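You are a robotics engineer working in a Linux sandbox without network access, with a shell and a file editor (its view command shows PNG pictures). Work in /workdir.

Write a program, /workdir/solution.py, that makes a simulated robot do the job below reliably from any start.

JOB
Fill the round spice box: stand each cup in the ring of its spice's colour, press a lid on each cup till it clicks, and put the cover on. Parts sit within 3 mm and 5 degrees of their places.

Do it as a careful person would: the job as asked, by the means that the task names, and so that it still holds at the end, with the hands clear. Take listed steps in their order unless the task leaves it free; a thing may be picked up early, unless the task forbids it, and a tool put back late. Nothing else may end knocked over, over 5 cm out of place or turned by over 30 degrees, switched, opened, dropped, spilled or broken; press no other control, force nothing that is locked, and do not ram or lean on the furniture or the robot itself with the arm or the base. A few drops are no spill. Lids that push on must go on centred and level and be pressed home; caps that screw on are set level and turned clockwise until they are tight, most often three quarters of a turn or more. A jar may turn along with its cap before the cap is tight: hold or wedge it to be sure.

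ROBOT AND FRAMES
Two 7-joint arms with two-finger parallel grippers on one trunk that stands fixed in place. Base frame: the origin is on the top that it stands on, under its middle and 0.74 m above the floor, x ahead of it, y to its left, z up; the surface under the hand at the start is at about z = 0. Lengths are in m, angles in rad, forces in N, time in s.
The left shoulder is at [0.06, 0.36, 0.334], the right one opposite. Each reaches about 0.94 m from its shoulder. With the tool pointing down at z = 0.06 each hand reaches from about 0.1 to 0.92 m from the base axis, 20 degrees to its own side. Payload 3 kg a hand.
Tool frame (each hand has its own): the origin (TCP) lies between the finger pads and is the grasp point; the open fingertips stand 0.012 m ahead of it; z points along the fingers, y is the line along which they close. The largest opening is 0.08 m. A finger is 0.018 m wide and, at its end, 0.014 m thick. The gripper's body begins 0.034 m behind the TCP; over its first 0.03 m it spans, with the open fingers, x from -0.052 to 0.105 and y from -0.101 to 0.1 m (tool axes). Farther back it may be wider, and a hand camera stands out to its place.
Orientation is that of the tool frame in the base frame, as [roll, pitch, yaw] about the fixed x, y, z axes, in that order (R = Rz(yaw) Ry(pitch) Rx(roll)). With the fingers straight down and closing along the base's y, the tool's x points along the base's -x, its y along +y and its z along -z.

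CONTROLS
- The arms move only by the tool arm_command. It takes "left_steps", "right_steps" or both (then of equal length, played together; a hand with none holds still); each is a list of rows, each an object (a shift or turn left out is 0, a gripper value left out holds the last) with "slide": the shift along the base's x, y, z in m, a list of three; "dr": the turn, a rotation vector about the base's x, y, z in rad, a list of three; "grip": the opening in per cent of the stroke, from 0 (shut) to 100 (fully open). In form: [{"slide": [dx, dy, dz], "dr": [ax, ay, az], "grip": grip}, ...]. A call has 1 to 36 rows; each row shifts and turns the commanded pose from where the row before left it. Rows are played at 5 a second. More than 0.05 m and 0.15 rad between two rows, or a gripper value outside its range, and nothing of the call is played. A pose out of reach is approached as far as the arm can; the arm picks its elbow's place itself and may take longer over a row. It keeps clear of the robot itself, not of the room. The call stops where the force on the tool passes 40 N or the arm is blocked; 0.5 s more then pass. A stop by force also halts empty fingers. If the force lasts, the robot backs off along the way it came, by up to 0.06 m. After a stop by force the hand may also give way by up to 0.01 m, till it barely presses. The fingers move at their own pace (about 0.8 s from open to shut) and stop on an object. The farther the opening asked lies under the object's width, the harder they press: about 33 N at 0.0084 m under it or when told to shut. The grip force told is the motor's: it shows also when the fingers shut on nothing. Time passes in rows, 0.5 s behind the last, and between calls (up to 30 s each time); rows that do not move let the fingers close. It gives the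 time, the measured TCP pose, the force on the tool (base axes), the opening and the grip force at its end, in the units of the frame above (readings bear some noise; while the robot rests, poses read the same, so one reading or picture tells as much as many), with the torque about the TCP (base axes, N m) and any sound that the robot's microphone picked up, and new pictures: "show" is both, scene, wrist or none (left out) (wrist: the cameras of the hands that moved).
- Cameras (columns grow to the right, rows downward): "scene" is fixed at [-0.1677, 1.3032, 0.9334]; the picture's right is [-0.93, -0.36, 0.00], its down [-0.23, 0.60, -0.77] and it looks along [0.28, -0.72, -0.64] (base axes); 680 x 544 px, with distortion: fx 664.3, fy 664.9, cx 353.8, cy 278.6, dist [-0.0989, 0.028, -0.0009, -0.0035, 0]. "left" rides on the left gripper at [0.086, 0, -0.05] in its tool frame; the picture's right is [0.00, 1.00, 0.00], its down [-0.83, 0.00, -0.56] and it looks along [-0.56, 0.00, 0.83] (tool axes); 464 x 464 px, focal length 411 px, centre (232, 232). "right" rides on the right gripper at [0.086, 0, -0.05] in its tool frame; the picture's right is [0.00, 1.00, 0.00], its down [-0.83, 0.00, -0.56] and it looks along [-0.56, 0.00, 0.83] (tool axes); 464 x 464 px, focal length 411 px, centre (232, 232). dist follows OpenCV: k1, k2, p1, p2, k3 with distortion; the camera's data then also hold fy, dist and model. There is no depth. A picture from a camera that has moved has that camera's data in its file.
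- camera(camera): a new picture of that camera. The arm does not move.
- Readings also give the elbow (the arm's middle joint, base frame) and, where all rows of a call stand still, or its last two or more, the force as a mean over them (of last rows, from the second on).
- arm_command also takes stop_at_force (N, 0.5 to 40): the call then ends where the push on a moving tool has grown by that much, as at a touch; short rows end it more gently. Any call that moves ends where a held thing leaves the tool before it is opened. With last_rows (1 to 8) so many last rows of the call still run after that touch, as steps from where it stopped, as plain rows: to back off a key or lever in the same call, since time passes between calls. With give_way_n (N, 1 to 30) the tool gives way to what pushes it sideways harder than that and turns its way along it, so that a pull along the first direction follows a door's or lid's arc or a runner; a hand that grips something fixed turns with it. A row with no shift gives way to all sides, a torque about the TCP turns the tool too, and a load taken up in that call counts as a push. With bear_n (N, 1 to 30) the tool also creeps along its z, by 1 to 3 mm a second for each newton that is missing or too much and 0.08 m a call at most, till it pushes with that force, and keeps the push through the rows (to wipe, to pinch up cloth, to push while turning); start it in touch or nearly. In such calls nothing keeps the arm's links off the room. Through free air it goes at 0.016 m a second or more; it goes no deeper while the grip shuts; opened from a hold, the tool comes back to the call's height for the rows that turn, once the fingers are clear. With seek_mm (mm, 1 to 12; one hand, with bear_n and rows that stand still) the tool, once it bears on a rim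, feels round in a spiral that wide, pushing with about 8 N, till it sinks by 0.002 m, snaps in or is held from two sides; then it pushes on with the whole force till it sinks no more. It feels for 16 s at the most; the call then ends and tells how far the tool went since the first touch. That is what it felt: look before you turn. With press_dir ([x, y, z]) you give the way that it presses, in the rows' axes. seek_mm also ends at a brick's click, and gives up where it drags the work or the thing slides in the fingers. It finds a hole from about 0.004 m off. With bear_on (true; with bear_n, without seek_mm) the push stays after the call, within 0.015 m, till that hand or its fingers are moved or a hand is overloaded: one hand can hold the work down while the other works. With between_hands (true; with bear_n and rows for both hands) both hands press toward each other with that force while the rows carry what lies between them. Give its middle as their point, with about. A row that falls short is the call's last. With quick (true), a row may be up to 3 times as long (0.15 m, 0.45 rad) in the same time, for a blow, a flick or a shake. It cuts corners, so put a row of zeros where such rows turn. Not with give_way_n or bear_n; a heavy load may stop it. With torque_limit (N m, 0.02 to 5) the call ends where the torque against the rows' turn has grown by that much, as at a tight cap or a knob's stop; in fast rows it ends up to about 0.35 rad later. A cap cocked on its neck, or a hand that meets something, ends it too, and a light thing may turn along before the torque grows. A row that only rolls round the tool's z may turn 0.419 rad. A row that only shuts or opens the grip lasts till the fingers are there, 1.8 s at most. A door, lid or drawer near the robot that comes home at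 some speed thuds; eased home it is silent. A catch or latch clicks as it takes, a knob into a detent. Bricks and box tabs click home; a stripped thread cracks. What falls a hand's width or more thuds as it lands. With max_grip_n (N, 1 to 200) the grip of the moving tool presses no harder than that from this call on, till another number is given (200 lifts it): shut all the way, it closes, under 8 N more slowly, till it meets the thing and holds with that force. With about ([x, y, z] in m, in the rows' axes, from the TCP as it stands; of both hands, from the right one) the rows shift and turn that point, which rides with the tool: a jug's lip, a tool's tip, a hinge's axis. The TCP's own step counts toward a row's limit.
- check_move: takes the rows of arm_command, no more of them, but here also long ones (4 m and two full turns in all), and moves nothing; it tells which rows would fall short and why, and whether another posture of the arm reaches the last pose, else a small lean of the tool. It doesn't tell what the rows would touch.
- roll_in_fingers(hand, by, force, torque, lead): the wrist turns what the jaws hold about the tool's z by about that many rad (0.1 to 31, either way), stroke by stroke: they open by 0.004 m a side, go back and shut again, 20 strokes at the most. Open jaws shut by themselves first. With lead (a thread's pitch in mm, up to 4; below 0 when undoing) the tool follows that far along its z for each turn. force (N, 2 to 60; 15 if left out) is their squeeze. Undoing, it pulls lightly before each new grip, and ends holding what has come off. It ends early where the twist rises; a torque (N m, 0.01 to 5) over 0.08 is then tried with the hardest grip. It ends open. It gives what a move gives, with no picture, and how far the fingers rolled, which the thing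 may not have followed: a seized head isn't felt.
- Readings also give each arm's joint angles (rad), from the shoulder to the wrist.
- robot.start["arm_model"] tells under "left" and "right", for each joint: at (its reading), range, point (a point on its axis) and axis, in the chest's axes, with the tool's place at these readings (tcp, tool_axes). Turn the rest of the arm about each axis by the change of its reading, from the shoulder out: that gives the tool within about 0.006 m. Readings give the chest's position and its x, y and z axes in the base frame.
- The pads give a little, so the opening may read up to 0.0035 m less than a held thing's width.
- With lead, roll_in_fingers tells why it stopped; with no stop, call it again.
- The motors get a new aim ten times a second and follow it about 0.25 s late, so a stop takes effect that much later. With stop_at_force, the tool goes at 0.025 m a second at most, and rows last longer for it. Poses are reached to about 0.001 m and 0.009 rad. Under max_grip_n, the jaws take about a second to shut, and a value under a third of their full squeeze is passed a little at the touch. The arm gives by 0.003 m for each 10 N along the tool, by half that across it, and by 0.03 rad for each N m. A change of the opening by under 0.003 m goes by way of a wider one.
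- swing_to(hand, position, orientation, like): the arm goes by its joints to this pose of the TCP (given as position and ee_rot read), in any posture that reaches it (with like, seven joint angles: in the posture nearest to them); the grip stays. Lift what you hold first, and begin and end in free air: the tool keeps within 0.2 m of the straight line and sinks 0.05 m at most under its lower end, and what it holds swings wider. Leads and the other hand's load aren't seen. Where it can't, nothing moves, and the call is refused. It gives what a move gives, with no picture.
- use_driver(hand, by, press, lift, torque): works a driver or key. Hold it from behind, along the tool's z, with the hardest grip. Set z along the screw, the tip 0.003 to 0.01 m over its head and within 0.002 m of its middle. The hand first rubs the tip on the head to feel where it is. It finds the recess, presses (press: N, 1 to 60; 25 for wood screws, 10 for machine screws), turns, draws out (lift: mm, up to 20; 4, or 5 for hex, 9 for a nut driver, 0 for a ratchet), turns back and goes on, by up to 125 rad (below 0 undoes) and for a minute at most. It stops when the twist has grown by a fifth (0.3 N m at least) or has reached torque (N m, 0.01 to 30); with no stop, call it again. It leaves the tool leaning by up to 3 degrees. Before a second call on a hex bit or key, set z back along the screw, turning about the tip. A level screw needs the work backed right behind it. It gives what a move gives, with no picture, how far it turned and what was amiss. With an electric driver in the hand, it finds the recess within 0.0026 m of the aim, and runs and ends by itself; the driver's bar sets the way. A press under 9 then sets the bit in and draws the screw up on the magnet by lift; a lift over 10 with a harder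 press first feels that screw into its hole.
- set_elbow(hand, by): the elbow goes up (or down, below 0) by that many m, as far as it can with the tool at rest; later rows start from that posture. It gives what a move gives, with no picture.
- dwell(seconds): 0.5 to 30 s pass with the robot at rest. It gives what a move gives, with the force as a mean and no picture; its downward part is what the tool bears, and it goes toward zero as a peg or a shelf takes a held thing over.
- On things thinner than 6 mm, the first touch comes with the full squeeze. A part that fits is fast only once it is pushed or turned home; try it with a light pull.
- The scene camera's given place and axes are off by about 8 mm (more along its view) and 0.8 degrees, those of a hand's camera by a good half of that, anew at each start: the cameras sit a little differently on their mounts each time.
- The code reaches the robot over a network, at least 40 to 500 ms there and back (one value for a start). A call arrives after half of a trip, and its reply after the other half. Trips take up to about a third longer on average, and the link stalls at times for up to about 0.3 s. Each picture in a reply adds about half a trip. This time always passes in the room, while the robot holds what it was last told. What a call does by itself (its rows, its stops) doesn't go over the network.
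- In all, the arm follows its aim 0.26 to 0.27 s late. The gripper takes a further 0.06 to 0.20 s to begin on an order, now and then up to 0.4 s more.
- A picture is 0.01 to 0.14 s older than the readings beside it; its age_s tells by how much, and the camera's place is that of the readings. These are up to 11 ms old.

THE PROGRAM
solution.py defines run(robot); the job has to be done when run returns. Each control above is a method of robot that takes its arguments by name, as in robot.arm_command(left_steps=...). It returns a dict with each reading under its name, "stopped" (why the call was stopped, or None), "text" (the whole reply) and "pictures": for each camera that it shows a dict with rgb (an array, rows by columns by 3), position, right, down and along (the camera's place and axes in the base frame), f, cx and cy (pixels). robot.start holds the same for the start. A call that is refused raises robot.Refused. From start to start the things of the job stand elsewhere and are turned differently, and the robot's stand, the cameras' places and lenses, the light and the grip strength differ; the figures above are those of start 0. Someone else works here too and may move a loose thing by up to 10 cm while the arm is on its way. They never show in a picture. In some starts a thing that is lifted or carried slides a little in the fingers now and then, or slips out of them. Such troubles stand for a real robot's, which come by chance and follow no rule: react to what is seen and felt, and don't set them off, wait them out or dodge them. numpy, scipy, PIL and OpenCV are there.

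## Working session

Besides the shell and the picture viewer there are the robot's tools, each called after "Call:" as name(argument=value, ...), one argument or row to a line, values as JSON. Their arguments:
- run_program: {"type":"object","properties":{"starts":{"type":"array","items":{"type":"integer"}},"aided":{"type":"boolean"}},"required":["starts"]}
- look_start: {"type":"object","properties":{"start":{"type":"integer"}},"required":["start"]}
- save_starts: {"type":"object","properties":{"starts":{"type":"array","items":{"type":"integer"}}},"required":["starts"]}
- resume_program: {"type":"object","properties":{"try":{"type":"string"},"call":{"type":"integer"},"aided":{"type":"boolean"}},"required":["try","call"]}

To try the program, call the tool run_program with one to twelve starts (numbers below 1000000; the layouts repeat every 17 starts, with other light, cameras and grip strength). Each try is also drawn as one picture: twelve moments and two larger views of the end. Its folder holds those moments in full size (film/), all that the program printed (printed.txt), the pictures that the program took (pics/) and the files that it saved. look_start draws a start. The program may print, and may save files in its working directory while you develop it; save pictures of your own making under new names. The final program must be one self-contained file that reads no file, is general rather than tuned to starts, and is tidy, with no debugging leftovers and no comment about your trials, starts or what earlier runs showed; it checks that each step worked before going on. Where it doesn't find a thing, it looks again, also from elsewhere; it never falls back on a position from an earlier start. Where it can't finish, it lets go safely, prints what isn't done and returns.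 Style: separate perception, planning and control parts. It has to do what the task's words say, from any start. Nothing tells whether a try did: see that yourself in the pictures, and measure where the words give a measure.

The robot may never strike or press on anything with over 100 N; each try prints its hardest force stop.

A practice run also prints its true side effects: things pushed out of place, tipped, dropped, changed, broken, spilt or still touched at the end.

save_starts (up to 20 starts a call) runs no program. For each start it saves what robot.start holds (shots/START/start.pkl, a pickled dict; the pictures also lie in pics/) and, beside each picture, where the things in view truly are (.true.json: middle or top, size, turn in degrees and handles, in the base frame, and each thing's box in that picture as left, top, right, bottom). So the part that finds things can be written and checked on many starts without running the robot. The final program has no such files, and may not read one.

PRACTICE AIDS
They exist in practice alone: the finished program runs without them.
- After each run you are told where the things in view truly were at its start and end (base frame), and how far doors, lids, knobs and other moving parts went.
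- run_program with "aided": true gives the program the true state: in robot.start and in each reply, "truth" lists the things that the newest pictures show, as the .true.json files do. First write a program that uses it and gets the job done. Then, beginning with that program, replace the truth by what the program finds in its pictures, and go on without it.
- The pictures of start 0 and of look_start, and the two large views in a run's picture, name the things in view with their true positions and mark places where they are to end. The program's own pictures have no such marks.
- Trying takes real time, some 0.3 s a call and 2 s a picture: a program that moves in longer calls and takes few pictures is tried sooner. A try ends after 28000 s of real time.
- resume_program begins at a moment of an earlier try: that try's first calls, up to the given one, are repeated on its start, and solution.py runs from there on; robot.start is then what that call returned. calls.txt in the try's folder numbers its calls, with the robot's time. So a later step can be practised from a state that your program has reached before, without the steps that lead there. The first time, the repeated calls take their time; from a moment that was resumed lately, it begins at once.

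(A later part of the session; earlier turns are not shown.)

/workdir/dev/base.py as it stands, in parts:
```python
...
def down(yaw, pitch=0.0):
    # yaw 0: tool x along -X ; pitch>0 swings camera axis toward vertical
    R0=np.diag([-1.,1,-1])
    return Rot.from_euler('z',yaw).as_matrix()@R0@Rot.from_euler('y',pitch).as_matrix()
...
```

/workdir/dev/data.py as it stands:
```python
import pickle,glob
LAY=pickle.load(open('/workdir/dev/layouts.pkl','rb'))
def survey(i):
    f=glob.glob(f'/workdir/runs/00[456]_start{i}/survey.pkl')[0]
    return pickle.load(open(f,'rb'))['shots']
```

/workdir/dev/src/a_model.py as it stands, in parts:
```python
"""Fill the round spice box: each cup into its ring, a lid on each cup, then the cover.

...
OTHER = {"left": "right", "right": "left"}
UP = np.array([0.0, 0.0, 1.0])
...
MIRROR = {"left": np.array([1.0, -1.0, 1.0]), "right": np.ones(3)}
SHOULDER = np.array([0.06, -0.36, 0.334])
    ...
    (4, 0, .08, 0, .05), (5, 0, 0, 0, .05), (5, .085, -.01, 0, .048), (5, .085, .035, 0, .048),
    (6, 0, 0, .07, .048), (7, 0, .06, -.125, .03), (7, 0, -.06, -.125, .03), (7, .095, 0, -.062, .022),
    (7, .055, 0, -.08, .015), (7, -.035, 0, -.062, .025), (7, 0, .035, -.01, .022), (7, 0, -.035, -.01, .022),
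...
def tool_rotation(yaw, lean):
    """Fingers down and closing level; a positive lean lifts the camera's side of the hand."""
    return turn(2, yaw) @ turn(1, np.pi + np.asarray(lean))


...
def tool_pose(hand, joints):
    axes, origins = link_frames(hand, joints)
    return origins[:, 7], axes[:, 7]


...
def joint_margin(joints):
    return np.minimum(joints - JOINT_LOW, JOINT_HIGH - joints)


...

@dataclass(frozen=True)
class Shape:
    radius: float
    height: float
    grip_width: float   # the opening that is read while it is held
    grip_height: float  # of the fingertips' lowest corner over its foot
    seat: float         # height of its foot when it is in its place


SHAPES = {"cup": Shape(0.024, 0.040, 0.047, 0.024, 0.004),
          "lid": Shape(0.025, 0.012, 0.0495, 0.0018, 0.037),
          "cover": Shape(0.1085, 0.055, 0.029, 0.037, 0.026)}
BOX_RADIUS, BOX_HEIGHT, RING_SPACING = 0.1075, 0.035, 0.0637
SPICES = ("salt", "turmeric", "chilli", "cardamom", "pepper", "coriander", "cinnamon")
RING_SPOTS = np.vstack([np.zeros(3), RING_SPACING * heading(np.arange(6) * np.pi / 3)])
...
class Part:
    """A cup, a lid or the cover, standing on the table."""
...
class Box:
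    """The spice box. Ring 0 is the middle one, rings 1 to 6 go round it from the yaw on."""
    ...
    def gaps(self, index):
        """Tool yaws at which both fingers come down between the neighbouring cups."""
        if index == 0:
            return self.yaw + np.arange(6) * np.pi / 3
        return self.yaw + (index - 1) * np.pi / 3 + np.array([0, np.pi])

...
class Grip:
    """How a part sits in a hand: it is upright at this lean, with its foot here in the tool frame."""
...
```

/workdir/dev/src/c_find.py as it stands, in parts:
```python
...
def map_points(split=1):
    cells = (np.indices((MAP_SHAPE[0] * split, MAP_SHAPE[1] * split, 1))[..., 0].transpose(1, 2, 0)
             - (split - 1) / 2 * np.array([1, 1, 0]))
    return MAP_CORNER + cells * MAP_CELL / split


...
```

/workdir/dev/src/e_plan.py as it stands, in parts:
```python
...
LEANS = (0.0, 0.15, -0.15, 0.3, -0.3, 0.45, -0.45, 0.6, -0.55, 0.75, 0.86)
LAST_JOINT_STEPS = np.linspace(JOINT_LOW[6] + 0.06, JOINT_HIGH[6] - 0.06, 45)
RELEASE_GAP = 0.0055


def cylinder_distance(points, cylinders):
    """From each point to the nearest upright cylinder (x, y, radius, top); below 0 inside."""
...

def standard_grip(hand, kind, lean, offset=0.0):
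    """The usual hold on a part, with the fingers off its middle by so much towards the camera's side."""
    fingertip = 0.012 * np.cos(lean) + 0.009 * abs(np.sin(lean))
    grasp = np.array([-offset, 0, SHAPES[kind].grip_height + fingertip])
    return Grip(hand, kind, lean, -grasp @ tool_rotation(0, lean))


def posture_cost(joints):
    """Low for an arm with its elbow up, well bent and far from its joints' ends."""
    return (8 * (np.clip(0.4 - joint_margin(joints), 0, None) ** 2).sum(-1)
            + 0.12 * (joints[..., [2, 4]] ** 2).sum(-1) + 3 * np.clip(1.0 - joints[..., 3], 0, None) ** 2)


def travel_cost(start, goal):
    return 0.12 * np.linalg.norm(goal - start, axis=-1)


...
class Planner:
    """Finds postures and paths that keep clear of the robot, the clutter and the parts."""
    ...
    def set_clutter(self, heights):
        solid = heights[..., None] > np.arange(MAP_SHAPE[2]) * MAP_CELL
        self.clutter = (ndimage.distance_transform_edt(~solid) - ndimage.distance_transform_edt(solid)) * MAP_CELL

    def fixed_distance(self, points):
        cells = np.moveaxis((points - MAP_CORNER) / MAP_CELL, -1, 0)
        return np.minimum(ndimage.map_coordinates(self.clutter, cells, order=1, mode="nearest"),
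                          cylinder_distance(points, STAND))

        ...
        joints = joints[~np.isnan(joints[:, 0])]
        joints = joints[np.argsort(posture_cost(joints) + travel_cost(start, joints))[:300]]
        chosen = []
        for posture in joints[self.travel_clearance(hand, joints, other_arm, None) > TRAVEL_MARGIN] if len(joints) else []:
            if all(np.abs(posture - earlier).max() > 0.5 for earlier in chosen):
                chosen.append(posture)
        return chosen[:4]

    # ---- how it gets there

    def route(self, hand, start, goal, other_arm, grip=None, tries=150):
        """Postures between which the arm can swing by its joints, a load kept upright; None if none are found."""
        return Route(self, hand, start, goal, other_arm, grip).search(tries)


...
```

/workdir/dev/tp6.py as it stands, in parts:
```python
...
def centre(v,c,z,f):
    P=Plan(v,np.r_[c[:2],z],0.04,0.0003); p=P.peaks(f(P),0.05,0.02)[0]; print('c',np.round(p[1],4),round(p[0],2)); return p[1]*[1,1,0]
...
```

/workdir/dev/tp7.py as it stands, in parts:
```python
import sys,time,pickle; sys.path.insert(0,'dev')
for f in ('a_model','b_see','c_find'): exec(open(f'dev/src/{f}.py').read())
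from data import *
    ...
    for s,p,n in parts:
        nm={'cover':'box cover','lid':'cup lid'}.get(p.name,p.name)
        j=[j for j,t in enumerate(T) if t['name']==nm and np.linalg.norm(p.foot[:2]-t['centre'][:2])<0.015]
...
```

```bash
cd /workdir; python3 - <<'EOF'
s=open('/workdir/dev/src/a_model.py').read()
s=s.replace("(7, 0, .06, -.125, .03), (7, 0, -.06, -.125, .03)","(6, 0, .06, .082, .03), (6, 0, -.06, .082, .03)")
s+='''

@dataclass
class Scene:
    """All that is known of the loose things."""
    box: Box = None
    parts: list = field(default_factory=list)

    def cylinders(self, but=None):
        return ([cylinder for part in self.parts if part is not but for cylinder in part.cylinders()]
                + [(*self.box.centre[:2], BOX_RADIUS, BOX_HEIGHT)] + self.box.cylinders())
'''
open('/workdir/dev/src/a_model.py','w').write(s)
s=open('/workdir/dev/src/e_plan.py').read()
a=s.index("def standard_grip"); b=s.index("def posture_cost")
s=s[:a]+'''def standard_grip(hand, kind, lean, short=0.0):
    """The usual hold on a part; leaning fingers may stop short of its middle by so much."""
    fingertip = 0.012 * np.cos(lean) + 0.009 * abs(np.sin(lean))
    grasp = np.array([0.006 * np.sin(lean) + short * np.sign(lean), 0, SHAPES[kind].grip_height + fingertip])
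    return Grip(hand, kind, lean, -grasp @ tool_rotation(0, lean))


def open_to_grasp(kind):
    return SHAPES[kind].grip_width + 0.018


def open_to_release(kind):
    return SHAPES[kind].grip_width + 0.0055


'''+s[b:]
s=s.replace("RELEASE_GAP = 0.0055\n","""ANY_YAW = np.radians(np.arange(0, 360, 10))
RELAY_COST = 1.2
# Each arm waits high up on its own side, with the fingers down.
WAITING = np.array([-1.45, -0.55, 0.0, 2.3, 0.0, 1.39, -1.45 + 0.0])
""")
s=s.replace('''    # ---- how it gets there
''','''    def table_stances(self, grip, foot, scene, part=None):
        cylinders = scene.cylinders(but=part) + (part.cylinders()[:-1] if part else [])
        return self.stances(grip, foot, ANY_YAW, cylinders, open_to_grasp(grip.kind), WAITING, 0.03)

    def seat_stances(self, grip, scene, ring):
        """For a cup or a lid in this ring, or for the cover on the box."""
        if abs(grip.lean) > 0.5:
            return []
        box, cylinders = scene.box, [cylinder for part in scene.parts for cylinder in part.cylinders()]
        yaws = ANY_YAW if grip.kind == "cover" else box.gaps(ring)
        stances = self.stances(grip, box.ring(ring) + SHAPES[grip.kind].seat * UP, yaws, cylinders + box.cylinders(but=ring),
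                               open_to_release(grip.kind), WAITING, 0.1)
        return [replace(stance, cost=stance.cost + posture_cost(stance.low) + 6 * grip.lean ** 2) for stance in stances]

    def grasps(self, part, scene, ring, joints):
        """Stances to take a part, best first, each with the hand that is to seat it.

        A stance is marked direct if the part can go to its seat in that same grip; else it has
        to be set down and taken again.
        """
        seats = {(hand, lean): self.seat_stances(standard_grip(hand, part.kind, lean), scene, ring)
                 for hand in HANDS for lean in LEANS}
        least, finisher = min(((stances[0].cost, hand) for (hand, _), stances in seats.items() if stances), default=(0, None))
        options = []
        for lean, short in [(lean, 0) for lean in LEANS] + [(lean, 0.004) for lean in LEANS[-3:]]:
            penalty = 1.5 * lean ** 2 + 200 * short
            if finisher is None or (len(options) > 8 and sorted(cost for cost, *_ in options)[8] < least + penalty):
                continue
            for hand in HANDS:
                for stance in self.table_stances(standard_grip(hand, part.kind, lean, short), part.foot, scene, part):
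                    direct = min((seat.cost + travel_cost(stance.high, seat.high) for seat in seats[hand, lean]), default=np.inf)
                    relay = least + RELAY_COST + 0.3
                    cost = stance.cost + penalty + travel_cost(joints[hand], stance.high) + min(direct, relay)
                    options.append((cost, stance, direct <= relay))
        return [(stance, direct, finisher) for _, stance, direct in sorted(options, key=lambda option: option[0])]

    def free_spots(self, kind, scene, near, hands):
        """Spots of bare table that are handy for these hands, best first."""
        spots = map_points()[::2, ::2].reshape(-1, 3)
        spots = spots[(np.abs(spots[:, 0] - 0.33) < 0.24) & (np.abs(spots[:, 1] - scene.box.centre[1]) < 0.4)]
        room = np.minimum(cylinder_distance(spots, scene.cylinders()), self.fixed_distance(spots + 0.1 * UP) - 0.02)
        room = np.minimum(room, self.fixed_distance(spots + 0.01 * UP)) - SHAPES[kind].radius
        cost = 0.5 * np.linalg.norm(spots - near, axis=1) + 15 * np.clip(0.06 - room, 0, None)
        for hand in hands:
            reach = np.linalg.norm((spots - SHOULDER * MIRROR[hand])[:, :2], axis=1)
            cost += 8 * np.clip(np.abs(reach - 0.53) - 0.14, 0, None)
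        chosen = []
        for i in np.argsort(cost):
            if len(chosen) < 6 and room[i] > 0.02 and all(np.linalg.norm(spots[i] - spot) > 0.06 for spot in chosen):
                chosen.append(spots[i])
        return chosen

    # ---- how it gets there
''')
open('/workdir/dev/src/e_plan.py','w').write(s)
EOF
cat > dev/tq.py <<'EOF'
import sys,time,pickle; sys.path.insert(0,'dev')
for f in ('a_model','b_see','c_find','e_plan'): exec(open(f'dev/src/{f}.py').read())
from data import *
np.set_printoptions(precision=2,suppress=True,linewidth=200)
H={**pickle.load(open('dev/heights0.pkl','rb')),**pickle.load(open('dev/heights1.pkl','rb'))}
p,R=tool_pose('right',WAITING); print(p,R[0].round(2).tolist())
def scene_of(i):
    sc=Scene()
    for t in LAY[i]:
        f=np.r_[t['centre'][:2],0]
        if t['name']=='round spice box': sc.box=Box(f,np.radians(t['yaw']),('salt','cardamom','pepper','coriander','cinnamon','turmeric','chilli'))
        elif t['name']=='box cover': sc.parts.append(Part('cover',f))
        elif t['name']=='cup lid': sc.parts.append(Part('lid',f))
        elif t['name'].split()[0] in SPICES and t['name'].endswith('cup'): sc.parts.append(Part('cup',f,t['name'].split()[0]))
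    return sc
def simulate(sc,heights,verbose=True):
    P=Planner(); P.set_clutter(heights); J={h:WAITING for h in HANDS}; fails=[]
    steps=[('cup',sc.box.spices.index(s)) for s in SPICES]+[('lid',r) for r in range(7)]+[('cover',0)]
    for kind,ring in steps:
        part=[p for p in sc.parts if p.kind==kind and (kind!='cup' or p.spice==sc.box.spices[ring])][0]
        for att in range(3):
            t0=time.time(); G=P.grasps(part,sc,ring,J); t1=time.time(); r=None
            for n,(st,direct,fin) in enumerate(G[:6]):
                h=st.grip.hand; r=P.route(h,J[h],st.high,WAITING)
                if r: break
            rb=min(np.linalg.norm(part.foot[:2]-[.06,y]) for y in(.36,-.36))
            if not r: fails.append((part.name,part.foot,len(G))); print('  NO PICK',part.name,part.foot,round(rb,3),len(G)); sc.parts.remove(part); break
            J[OTHER[h]]=WAITING; J[h]=st.high; t2=time.time(); sc.parts.remove(part); r2=None
            if direct:
                for s2 in sorted(P.seat_stances(st.grip,sc,ring),key=lambda s:s.cost+travel_cost(J[h],s.high))[:4]:
                    r2=P.route(h,J[h],s2.high,WAITING,st.grip,40)
                    if r2: break
            seated=bool(r2)
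            if not r2:
                for spot in P.free_spots(kind,sc,part.foot,{h,fin}):
                    for s2 in sorted(P.table_stances(st.grip,spot,sc),key=lambda s:s.cost+travel_cost(J[h],s.high))[:2]:
                        r2=P.route(h,J[h],s2.high,WAITING,st.grip,60)
                        if r2: break
                    if r2: break
            if not r2: fails.append((part.name,part.foot,'put')); print('  NO PUT',part.name,part.foot); break
            if verbose and (not seated or st.cost>1 or s2.cost>2 or n or len(r)>2 or len(r2)>2 or abs(st.grip.lean)>.2): print(f'  {part.name:14s}',part.foot[:2],round(rb,3),h,st.grip.lean,'seat' if seated else ('RELAY',direct),n,f'c {st.cost:.1f} {s2.cost:.1f} m {joint_margin(st.low).min():.2f} {joint_margin(s2.low).min():.2f} swings {len(r)} {len(r2)} t {t1-t0:.1f} {t2-t1:.1f} {time.time()-t2:.1f}',st.low,s2.low if seated else '')
            J[h]=s2.high
            if seated: break
            part=replace(part,foot=spot); sc.parts.append(part)
        else: fails.append((part.name,'loop')); sc.parts.remove(part); print('  LOOP')
        (sc.box.filled if kind=='cup' else sc.box.lidded).add(ring)
    return fails
if __name__=='__main__':
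  for i in map(int,sys.argv[1:]):
    sc=scene_of(i); t=time.time(); print('layout',i,sc.box.centre); f=simulate(sc,H[i]); print('  =>',f,round(time.time()-t))
EOF
export OMP_NUM_THREADS=1 OPENBLAS_NUM_THREADS=1; python3 dev/tq.py 0 2 13 > /tmp/o0 2>&1 & python3 dev/tq.py 1 5 > /tmp/o1 2>&1; wait; cat /tmp/o0 /tmp/o1
```

```text
[[ 0.11 -0.74  0.45]] [[-1.0, 0.0, 0.0], [-0.0, 1.0, -0.0], [-0.0, -0.0, -1.0]]
layout 0 [0.34 0.34 0.  ]
  salt cup       [ 0.4  -0.06] 0.456 right 0.0 seat 0 c 0.0 0.2 m 0.52 0.58 swings 4 1 t 1.4 0.2 0.0 [ 0.62  0.39  0.08  2.51 -0.13  0.25 -1.8 ] [ 0.81  1.15  0.59  1.19 -0.65  0.99 -2.19]
  turmeric cup   [0.24 0.15] 0.275 right -0.3 seat 0 c 0.0 0.7 m 0.95 0.55 swings 2 2 t 1.4 0.0 0.1 [ 0.83  0.64  0.38  2.   -0.18  0.83 -2.7 ] [ 0.81  1.18  0.64  1.19 -0.37  0.87 -1.29]
  cardamom cup   [0.1 0.1] 0.268 right 0.0 seat 0 c 0.2 0.5 m 0.58 0.88 swings 2 3 t 0.9 0.1 0.1 [ 0.78  0.49  0.57  2.46 -0.79  0.37  0.49] [ 1.16  0.84  0.01  1.58 -0.01  0.72 -0.4 ]
  pepper cup     [ 0.23 -0.07] 0.334 right -0.15 seat 0 c 0.4 0.6 m 0.33 0.71 swings 3 2 t 1.3 0.0 0.1 [-0.2   0.5   1.    2.71 -1.06  0.56 -2.57] [ 0.93  1.02  0.21  1.28 -0.04  0.86 -1.55]
  cinnamon cup   [0.43 0.1 ] 0.453 right -0.3 seat 0 c 0.0 1.2 m 1.03 0.52 swings 2 3 t 1.6 0.1 0.2 [ 0.69  0.69  0.16  1.85  0.16  0.81 -2.44] [ 0.87  1.21  0.53  1.12 -0.56  0.66 -0.15]
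  lid            [0.51 0.37] 0.447 left -0.15 ('RELAY', np.False_) 0 c 0.5 0.0 m 0.44 0.38 swings 2 1 t 0.5 0.1 0.1 [-0.04  0.45  0.01  2.6  -0.01 -0.06 -0.02] 
  lid            [0.44 0.16] 0.429 right 0.0 seat 0 c 0.0 0.5 m 0.95 0.91 swings 6 1 t 1.8 0.5 0.0 [ 0.92  0.78  0.02  1.8  -0.03  0.57 -0.79] [ 1.16  0.82  0.01  1.59 -0.01  0.73 -0.4 ]
  lid            [0.23 0.52] 0.235 left 0.6 ('RELAY', np.False_) 0 c 0.1 0.0 m 0.27 0.76 swings 1 2 t 1.2 0.0 0.2 [-0.72  0.29 -0.03  2.77 -0.03  0.68 -0.02] 
  lid            [0.42 0.16] 0.412 right 0.0 seat 0 c 0.0 0.5 m 0.97 0.74 swings 3 1 t 1.8 0.2 0.0 [ 0.95  0.75  0.01  1.85 -0.01  0.54 -1.29] [ 1.17  0.99 -0.08  1.28  0.09  0.88 -1.55]
  lid            [0.1 0.7] 0.345 left 0.15 seat 0 c 0.1 1.5 m 0.29 0.28 swings 1 3 t 1.7 0.0 0.1 [-1.47  0.32  0.    2.75 -0.05  0.23 -0.02] [-1.46  0.52  1.13  2.75 -0.99  0.53  1.12]
  lid            [0.15 0.45] 0.131 left 0.86 ('RELAY', np.False_) 0 c 1.4 0.5 m 0.23 0.96 swings 2 3 t 0.5 0.0 0.3 [-2.27  0.85  0.98  2.81 -0.94  1.19  0.74] 
  lid            [0.42 0.16] 0.412 right -0.3 seat 0 c 0.0 1.2 m 0.74 0.54 swings 4 1 t 1.8 0.6 0.0 [ 0.67  0.75  0.27  2.02  0.07  0.17 -0.79] [ 0.86  1.19  0.53  1.14 -0.56  0.67 -0.15]
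  lid            [0.21 0.69] 0.361 left 0.15 ('RELAY', np.False_) 0 c 0.1 0.0 m 0.33 0.50 swings 1 2 t 1.6 0.0 0.1 [-1.    0.34 -0.12  2.71 -0.19  0.23 -0.4 ] 
  lid            [0.42 0.16] 0.412 right -0.3 seat 0 c 0.0 1.2 m 0.85 0.57 swings 4 1 t 1.8 0.6 0.0 [ 0.4   0.87  0.53  1.81 -0.19  0.63 -1.68] [ 0.81  1.16  0.64  1.21 -0.36  0.88 -1.29]
  lid            [0.08 0.2 ] 0.161 right -0.15 seat 0 c 0.3 1.1 m 0.81 0.54 swings 4 3 t 1.0 0.2 0.2 [ 1.2   0.63  0.27  2.2  -0.2   0.23 -0.66] [ 0.61  1.19  0.91  1.35 -0.83  1.14 -2.06]
  cover          [0.4  0.63] 0.432 left 0.0 ('RELAY', np.False_) 0 c 0.3 0.0 m 0.44 0.46 swings 1 2 t 2.8 0.0 0.6 [-0.69  0.31  0.02  2.6  -0.03  0.23 -1.17] 
  cover          [0.38 0.06] 0.439 right -0.15 seat 0 c 0.3 0.1 m 0.73 0.78 swings 3 1 t 3.0 0.4 0.1 [ 0.75  0.46  0.15  2.31  0.23  0.33 -1.42] [ 1.03  0.95  0.19  1.31 -0.01  0.85 -1.29]
  => [] 36
layout 2 [ 0.37 -0.06  0.  ]
  salt cup       [ 0.38 -0.32] 0.32 left 0.0 seat 0 c 0.0 0.0 m 0.70 0.74 swings 3 1 t 1.8 0.3 0.0 [ 1.11  1.03  0.03  1.23 -0.03  0.88 -1.29] [ 0.87  0.48  0.06  2.29 -0.08  0.37 -1.55]
  NO PUT turmeric cup [ 0.3  -0.47  0.  ]
  chilli cup     [ 0.25 -0.23] 0.234 left 0.0 seat 0 c 0.0 0.5 m 1.05 0.75 swings 3 1 t 1.4 0.4 0.0 [ 1.22  0.67  0.03  1.93 -0.03  0.54 -1.17] [ 0.99  0.49  0.07  2.29 -0.09  0.37 -1.42]
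  lid            [ 0.35 -0.23] 0.323 left 0.0 seat 0 c 0.0 0.5 m 0.91 0.74 swings 4 1 t 1.4 0.4 0.0 [ 1.11  0.81 -0.01  1.73  0.01  0.6  -1.17] [ 0.86  0.45  0.07  2.3  -0.08  0.39 -1.55]
  lid            [ 0.07 -0.22] 0.137 left -0.45 seat 0 c 0.6 1.7 m 0.45 0.47 swings 1 1 t 0.6 0.0 0.0 [ 1.03  0.74  0.51  2.24  0.3  -0.12 -1.04] [ 0.44  0.63  0.49  2.33 -0.04 -0.1  -0.66]
  lid            [0.2  0.06] 0.331 right 0.0 seat 0 c 0.0 0.5 m 0.51 0.50 swings 3 1 t 1.6 0.1 0.0 [ 1.12  0.44  0.09  2.53 -0.21  0.18 -1.04] [ 0.65  0.34 -0.01  2.53  0.01  0.27 -2.06]
  lid            [0.05 0.15] 0.212 right -0.15 seat 0 c 0.3 0.7 m 0.77 0.40 swings 3 2 t 0.9 0.4 0.2 [ 0.53  0.96  0.96  2.16 -1.05  0.81 -1.8 ] [ 0.62  0.28  0.28  2.64  0.26  0.28 -2.06]
  lid            [0.15 0.26] 0.13 right -0.55 ('RELAY', np.False_) 0 c 0.4 0.0 m 0.64 0.44 swings 2 3 t 0.5 0.0 0.7 [ 0.73  0.89  0.65  2.06  0.14  0.06 -1.29] 
  lid            [0.18 0.  ] 0.379 left 0.0 seat 0 c 0.1 0.5 m 0.31 0.74 swings 3 1 t 1.5 0.0 0.0 [ 1.21  0.36  0.01  2.73 -0.1   0.05 -1.29] [ 0.98  0.46  0.08  2.3  -0.09  0.39 -1.42]
  => [('turmeric cup', array([ 0.3 , -0.47,  0.  ]), 'put')] 50
layout 13 [0.33 0.45 0.  ]
  salt cup       [0.51 0.03] 0.561 left 0.3 seat 0 c 0.0 1.5 m 0.89 0.25 swings 4 4 t 1.4 0.3 0.3 [ 1.02  0.59 -0.33  2.14 -0.26  0.46 -1.29] [ 1.04  0.5  -1.14  2.78  0.96  0.71 -0.53]
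  turmeric cup   [0.4  0.25] 0.354 left 0.3 ('RELAY', np.True_) 0 c 0.0 0.0 m 0.39 0.52 swings 2 1 t 1.7 0.0 3.7 [ 0.47  0.27 -0.13  2.64 -0.04  0.53 -0.15] 
  turmeric cup   [0.32 0.06] 0.397 left 0.3 seat 0 c 0.0 2.6 m 0.52 0.26 swings 1 2 t 1.5 0.0 0.0 [ 1.1   0.34 -0.2   2.51 -0.05  0.58 -0.28] [-1.76  0.44  0.64  2.77 -2.41 -0.06 -2.44]
  chilli cup     [0.53 0.29] 0.476 left 0.3 seat 0 c 0.1 3.5 m 0.46 0.11 swings 2 3 t 0.9 0.1 0.9 [ 0.59  0.48 -0.48  2.55 -0.54 -0.12 -2.06] [-1.73 -0.68  1.84  2.93  1.27  0.87 -0.66]
  cardamom cup   [0.28 0.21] 0.271 right -0.15 seat 0 c 0.0 1.1 m 0.88 0.42 swings 3 2 t 1.4 0.2 0.1 [ 0.96  0.64  0.21  2.07 -0.28  0.31 -0.02] [ 0.78  1.31  0.79  1.03 -0.88  0.95 -0.02]
  pepper cup     [0.31 0.28] 0.265 left 0.3 seat 0 c 0.6 1.6 m 0.23 0.36 swings 2 1 t 1.8 0.0 0.0 [-1.26  0.69  1.21  2.81 -1.16  0.84  0.74] [-1.28  0.45  1.    2.68 -1.01  0.72  0.11]
  coriander cup  [0.53 0.18] 0.502 left 0.15 seat 0 c 0.1 1.3 m 0.78 0.36 swings 1 3 t 1.1 0.1 0.3 [-0.34  0.59  0.62  2.26 -0.48  0.56  1.  ] [-1.69  0.59  1.07  2.67 -1.07  0.62  0.87]
  cinnamon cup   [0.43 0.03] 0.494 left -0.15 seat 0 c 0.0 1.8 m 0.59 0.23 swings 3 5 t 1.6 0.1 0.2 [ 0.39  0.46  0.28  2.45 -0.02  0.16 -0.91] [-1.98  0.54  1.05  2.8  -1.15  0.42 -1.42]
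  lid            [0.15 0.16] 0.219 right -0.45 seat 0 c 0.1 2.2 m 0.42 0.38 swings 3 2 t 1.4 0.2 0.1 [ 0.69  0.71  0.57  2.42 -0.08 -0.16 -0.91] [ 0.92  1.35  0.6   0.9  -0.62  0.61 -0.15]
  lid            [0.29 0.87] 0.558 left 0.15 seat 0 c 0.0 1.6 m 0.96 0.28 swings 1 4 t 1.1 0.0 0.1 [-1.07  0.63 -0.06  2.08 -0.17  0.53 -0.79] [-1.48  0.42  1.1   2.75 -1.09  0.57  0.11]
  lid            [0.09 0.53] 0.172 left 0.75 ('RELAY', np.False_) 0 c 0.3 0.0 m 0.19 0.95 swings 3 1 t 0.7 0.0 0.1 [-1.26  0.3  -0.05  2.85 -0.07  0.75 -0.02] 
  lid            [0.1  0.84] 0.482 left -0.15 seat 0 c 0.0 2.0 m 0.55 0.22 swings 3 3 t 1.2 0.1 0.1 [-1.7   0.5   0.16  2.48 -0.11  0.03 -0.4 ] [-2.1   0.58  1.17  2.81 -1.15  0.5  -1.42]
  lid            [0.17 0.74] 0.402 left 0.45 seat 0 c 0.0 3.4 m 0.66 0.16 swings 5 3 t 1.3 0.1 0.1 [-0.99  0.47 -0.22  2.38 -0.07  0.73 -0.28] [ 1.49  1.03 -1.22  2.88  1.19  0.89 -1.55]
  lid            [0.03 0.72] 0.365 left 0.45 seat 0 c 0.1 3.2 m 0.45 0.19 swings 2 2 t 1.4 0.0 0.1 [-0.72  0.51 -0.7   2.58  0.07  0.5  -0.79] [ 1.39  0.88 -1.35  2.85  1.18  1.18 -0.66]
  cover          [0.4 0.7] 0.479 left 0.3 seat 0 c 0.3 1.6 m 0.81 0.15 swings 2 2 t 1.9 0.0 0.1 [-0.68  0.46 -0.11  2.23  0.18  0.76  0.11] [-1.17 -0.01  0.81  2.89  0.3   0.54  0.23]
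  => [] 32
[[ 0.11 -0.74  0.45]] [[-1.0, 0.0, 0.0], [-0.0, 1.0, -0.0], [-0.0, -0.0, -1.0]]
layout 1 [0.33 0.01 0.  ]
  salt cup       [ 0.28 -0.21] 0.269 left 0.0 seat 0 c 0.0 0.0 m 1.06 0.49 swings 3 1 t 1.4 0.2 0.0 [ 1.18  0.67  0.02  1.94 -0.02  0.53 -1.93] [ 0.98  0.36 -0.05  2.55  0.08  0.24 -1.8 ]
  turmeric cup   [ 0.23 -0.38] 0.176 left 0.75 ('RELAY', np.False_) 0 c 0.5 0.2 m 0.69 0.30 swings 2 3 t 0.4 0.0 0.1 [0.88 1.04 0.5  1.51 0.66 0.43 1.38] 
  chilli cup     [ 0.12 -0.24] 0.131 left -0.55 ('RELAY', np.False_) 0 c 0.4 0.0 m 0.47 0.33 swings 3 3 t 0.5 0.1 0.1 [ 0.76  0.79  0.63  2.22 -0.02 -0.11 -0.91] 
  cinnamon cup   [ 0.52 -0.17] 0.493 right -0.3 seat 0 c 0.4 1.1 m 0.47 0.54 swings 3 2 t 1.0 0.1 0.2 [-0.03  0.49  0.37  2.53  0.07 -0.1  -0.66] [ 0.58  0.5   0.39  2.47  0.15 -0.04 -0.79]
  lid            [ 0.21 -0.21] 0.207 left 0.0 seat 0 c 0.0 0.5 m 1.03 0.48 swings 3 1 t 1.3 0.2 0.0 [ 1.08  0.69  0.22  2.01 -0.31  0.47 -0.91] [ 0.85  0.32  0.04  2.56 -0.05  0.26 -0.66]
  lid            [0.23 0.36] 0.174 right -0.3 seat 0 c 0.4 1.2 m 0.49 0.44 swings 3 4 t 1.0 0.4 0.3 [ 0.71  1.24  0.79  1.35 -0.67  0.74 -0.91] [ 1.56  0.46 -0.65  2.5  -0.12  0.25  1.63]
  lid            [0.12 0.08] 0.289 right 0.0 seat 0 c 0.3 0.5 m 0.53 0.72 swings 3 1 t 1.3 0.1 0.0 [ 1.03  0.47  0.29  2.5  -0.61  0.22  0.49] [ 0.74  0.45  0.12  2.31 -0.14  0.38  0.49]
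  lid            [0.33 0.46] 0.283 left -0.3 seat 0 c 0.4 1.1 m 0.28 0.48 swings 3 3 t 1.6 0.2 0.1 [-1.63  0.58  0.95  2.75 -1.    0.62 -2.31] [ 0.62  0.29  0.29  2.56  0.04  0.59 -2.82]
  lid            [0.04 0.16] 0.205 right 0.15 seat 0 c 0.4 0.7 m 0.86 0.43 swings 4 3 t 0.9 0.3 0.2 [ 0.86  0.72  0.66  2.18 -0.64  0.59  1.12] [0.94 0.27 0.05 2.61 0.15 0.41 0.36]
  => [] 24
layout 5 [0.34 0.44 0.  ]
  salt cup       [0.46 0.1 ] 0.474 left 0.3 seat 0 c 0.0 1.5 m 0.79 0.27 swings 2 4 t 2.0 0.4 0.1 [ 0.81  0.48 -0.2   2.25  0.03  0.71 -0.28] [ 1.13  0.57 -1.17  2.77  1.05  0.78 -0.53]
  turmeric cup   [0.36 0.24] 0.326 left 0.45 seat 0 c 0.1 2.8 m 0.43 0.19 swings 1 3 t 1.9 0.0 0.1 [ 1.14  0.37 -0.68  2.61  0.4   0.75 -0.28] [ 1.56  1.2  -1.19  2.84  1.31  1.06 -1.55]
  chilli cup     [0.1  0.11] 0.258 right -0.15 ('RELAY', np.False_) 0 c 0.1 0.0 m 0.63 1.00 swings 3 2 t 1.5 0.1 0.1 [ 0.88  0.48  0.5   2.41 -0.28  0.43 -2.06] 
  chilli cup     [0.4  0.12] 0.416 left 0.3 seat 0 c 0.0 3.2 m 0.59 0.13 swings 3 4 t 2.0 0.4 0.3 [ 0.67  0.37 -0.03  2.44 -0.1   0.62 -0.15] [ 1.55  0.94 -1.32  2.91  1.42  1.13 -0.66]
  cardamom cup   [0.29 0.08] 0.365 right -0.15 seat 0 c 0.0 0.8 m 0.63 0.57 swings 3 2 t 1.8 0.1 0.0 [ 0.84  0.46  0.21  2.4   0.2   0.25 -1.42] [ 0.88  1.16  0.5   1.14 -0.53  0.82 -0.15]
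  pepper cup     [0.18 0.48] 0.173 left 0.45 seat 0 c 1.8 1.9 m 0.03 0.39 swings 3 3 t 0.7 0.5 0.1 [ 1.26  0.87 -1.2   3.    1.25  0.93 -1.17] [ 0.48  0.29 -0.49  2.65 -0.15  0.63 -0.4 ]
  coriander cup  [0.15 0.23] 0.157 right -0.3 ('RELAY', np.False_) 0 c 0.0 0.0 m 0.74 0.83 swings 3 2 t 1.0 0.1 0.1 [ 1.07  0.64  0.32  2.15  0.14  0.16 -0.91] 
  coriander cup  [0.32 0.06] 0.397 left 0.3 seat 0 c 0.0 1.1 m 0.50 0.38 swings 3 1 t 1.6 0.2 0.0 [ 1.03  0.33 -0.13  2.54 -0.28  0.53 -0.4 ] [-0.4   0.25  0.05  2.66  0.08  0.53  0.11]
  cinnamon cup   [0.5  0.33] 0.443 left -0.3 seat 0 c 0.2 2.0 m 0.33 0.23 swings 1 3 t 0.6 0.0 0.3 [-0.29  0.43  0.35  2.69  0.19 -0.24 -0.53] [-1.98  0.57  1.06  2.81 -0.83  0.43 -1.68]
  lid            [0.5  0.47] 0.455 left -0.15 seat 0 c 0.4 2.5 m 0.46 0.17 swings 5 3 t 0.6 0.3 2.0 [-0.19  0.46 -0.04  2.58  0.02 -0.05  0.11] [-1.85  0.48  1.22  2.86 -1.09  0.53 -2.19]
  lid            [0.46 0.21] 0.43 right 0.15 seat 0 c 0.0 0.9 m 0.82 0.44 swings 4 1 t 1.6 0.2 0.0 [ 0.75  0.89  0.22  1.65 -0.37  0.49 -2.82] [ 0.77  1.21  0.7   1.14 -0.76  0.9  -3.2 ]
  NO PUT lid [0.05 0.6  0.  ]
  NO PUT lid [0.27 0.23 0.  ]
  lid            [0.17 0.61] 0.279 left 0.15 seat 0 c 0.9 4.2 m 0.32 0.13 swings 1 2 t 1.4 0.0 1.9 [-1.74  0.41  0.29  2.64 -2.55 -0.01 -1.55] [ 0.16  0.41 -0.64  2.5  -2.73 -0.27  0.74]
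  lid            [0.12 0.76] 0.408 left -0.45 seat 0 c 0.1 3.3 m 0.44 0.17 swings 2 2 t 1.4 0.1 0.0 [-0.25  0.69 -0.83  2.6   0.34  0.24  1.63] [ 1.55  1.08 -1.24  2.87  1.21  0.97  1.63]
  lid            [0.34 0.85] 0.567 left 0.3 seat 0 c 0.0 3.3 m 0.99 0.12 swings 3 3 t 1.3 0.4 0.1 [-0.75  0.74 -0.29  1.87  0.14  0.85 -0.4 ] [ 1.62  1.07 -1.37  2.92  1.44  1.27 -0.66]
  cover          [0.42 0.68] 0.484 left 0.3 seat 0 c 0.3 1.6 m 0.82 0.15 swings 3 2 t 2.2 0.0 0.1 [-0.31  0.49 -0.36  2.22  0.11  0.75 -0.4 ] [ 0.54 -0.01 -0.79  2.89 -0.35  0.53 -0.28]
  => [('lid', array([0.05, 0.6 , 0.  ]), 'put'), ('lid', array([0.27, 0.23, 0.  ]), 'put')] 75
```

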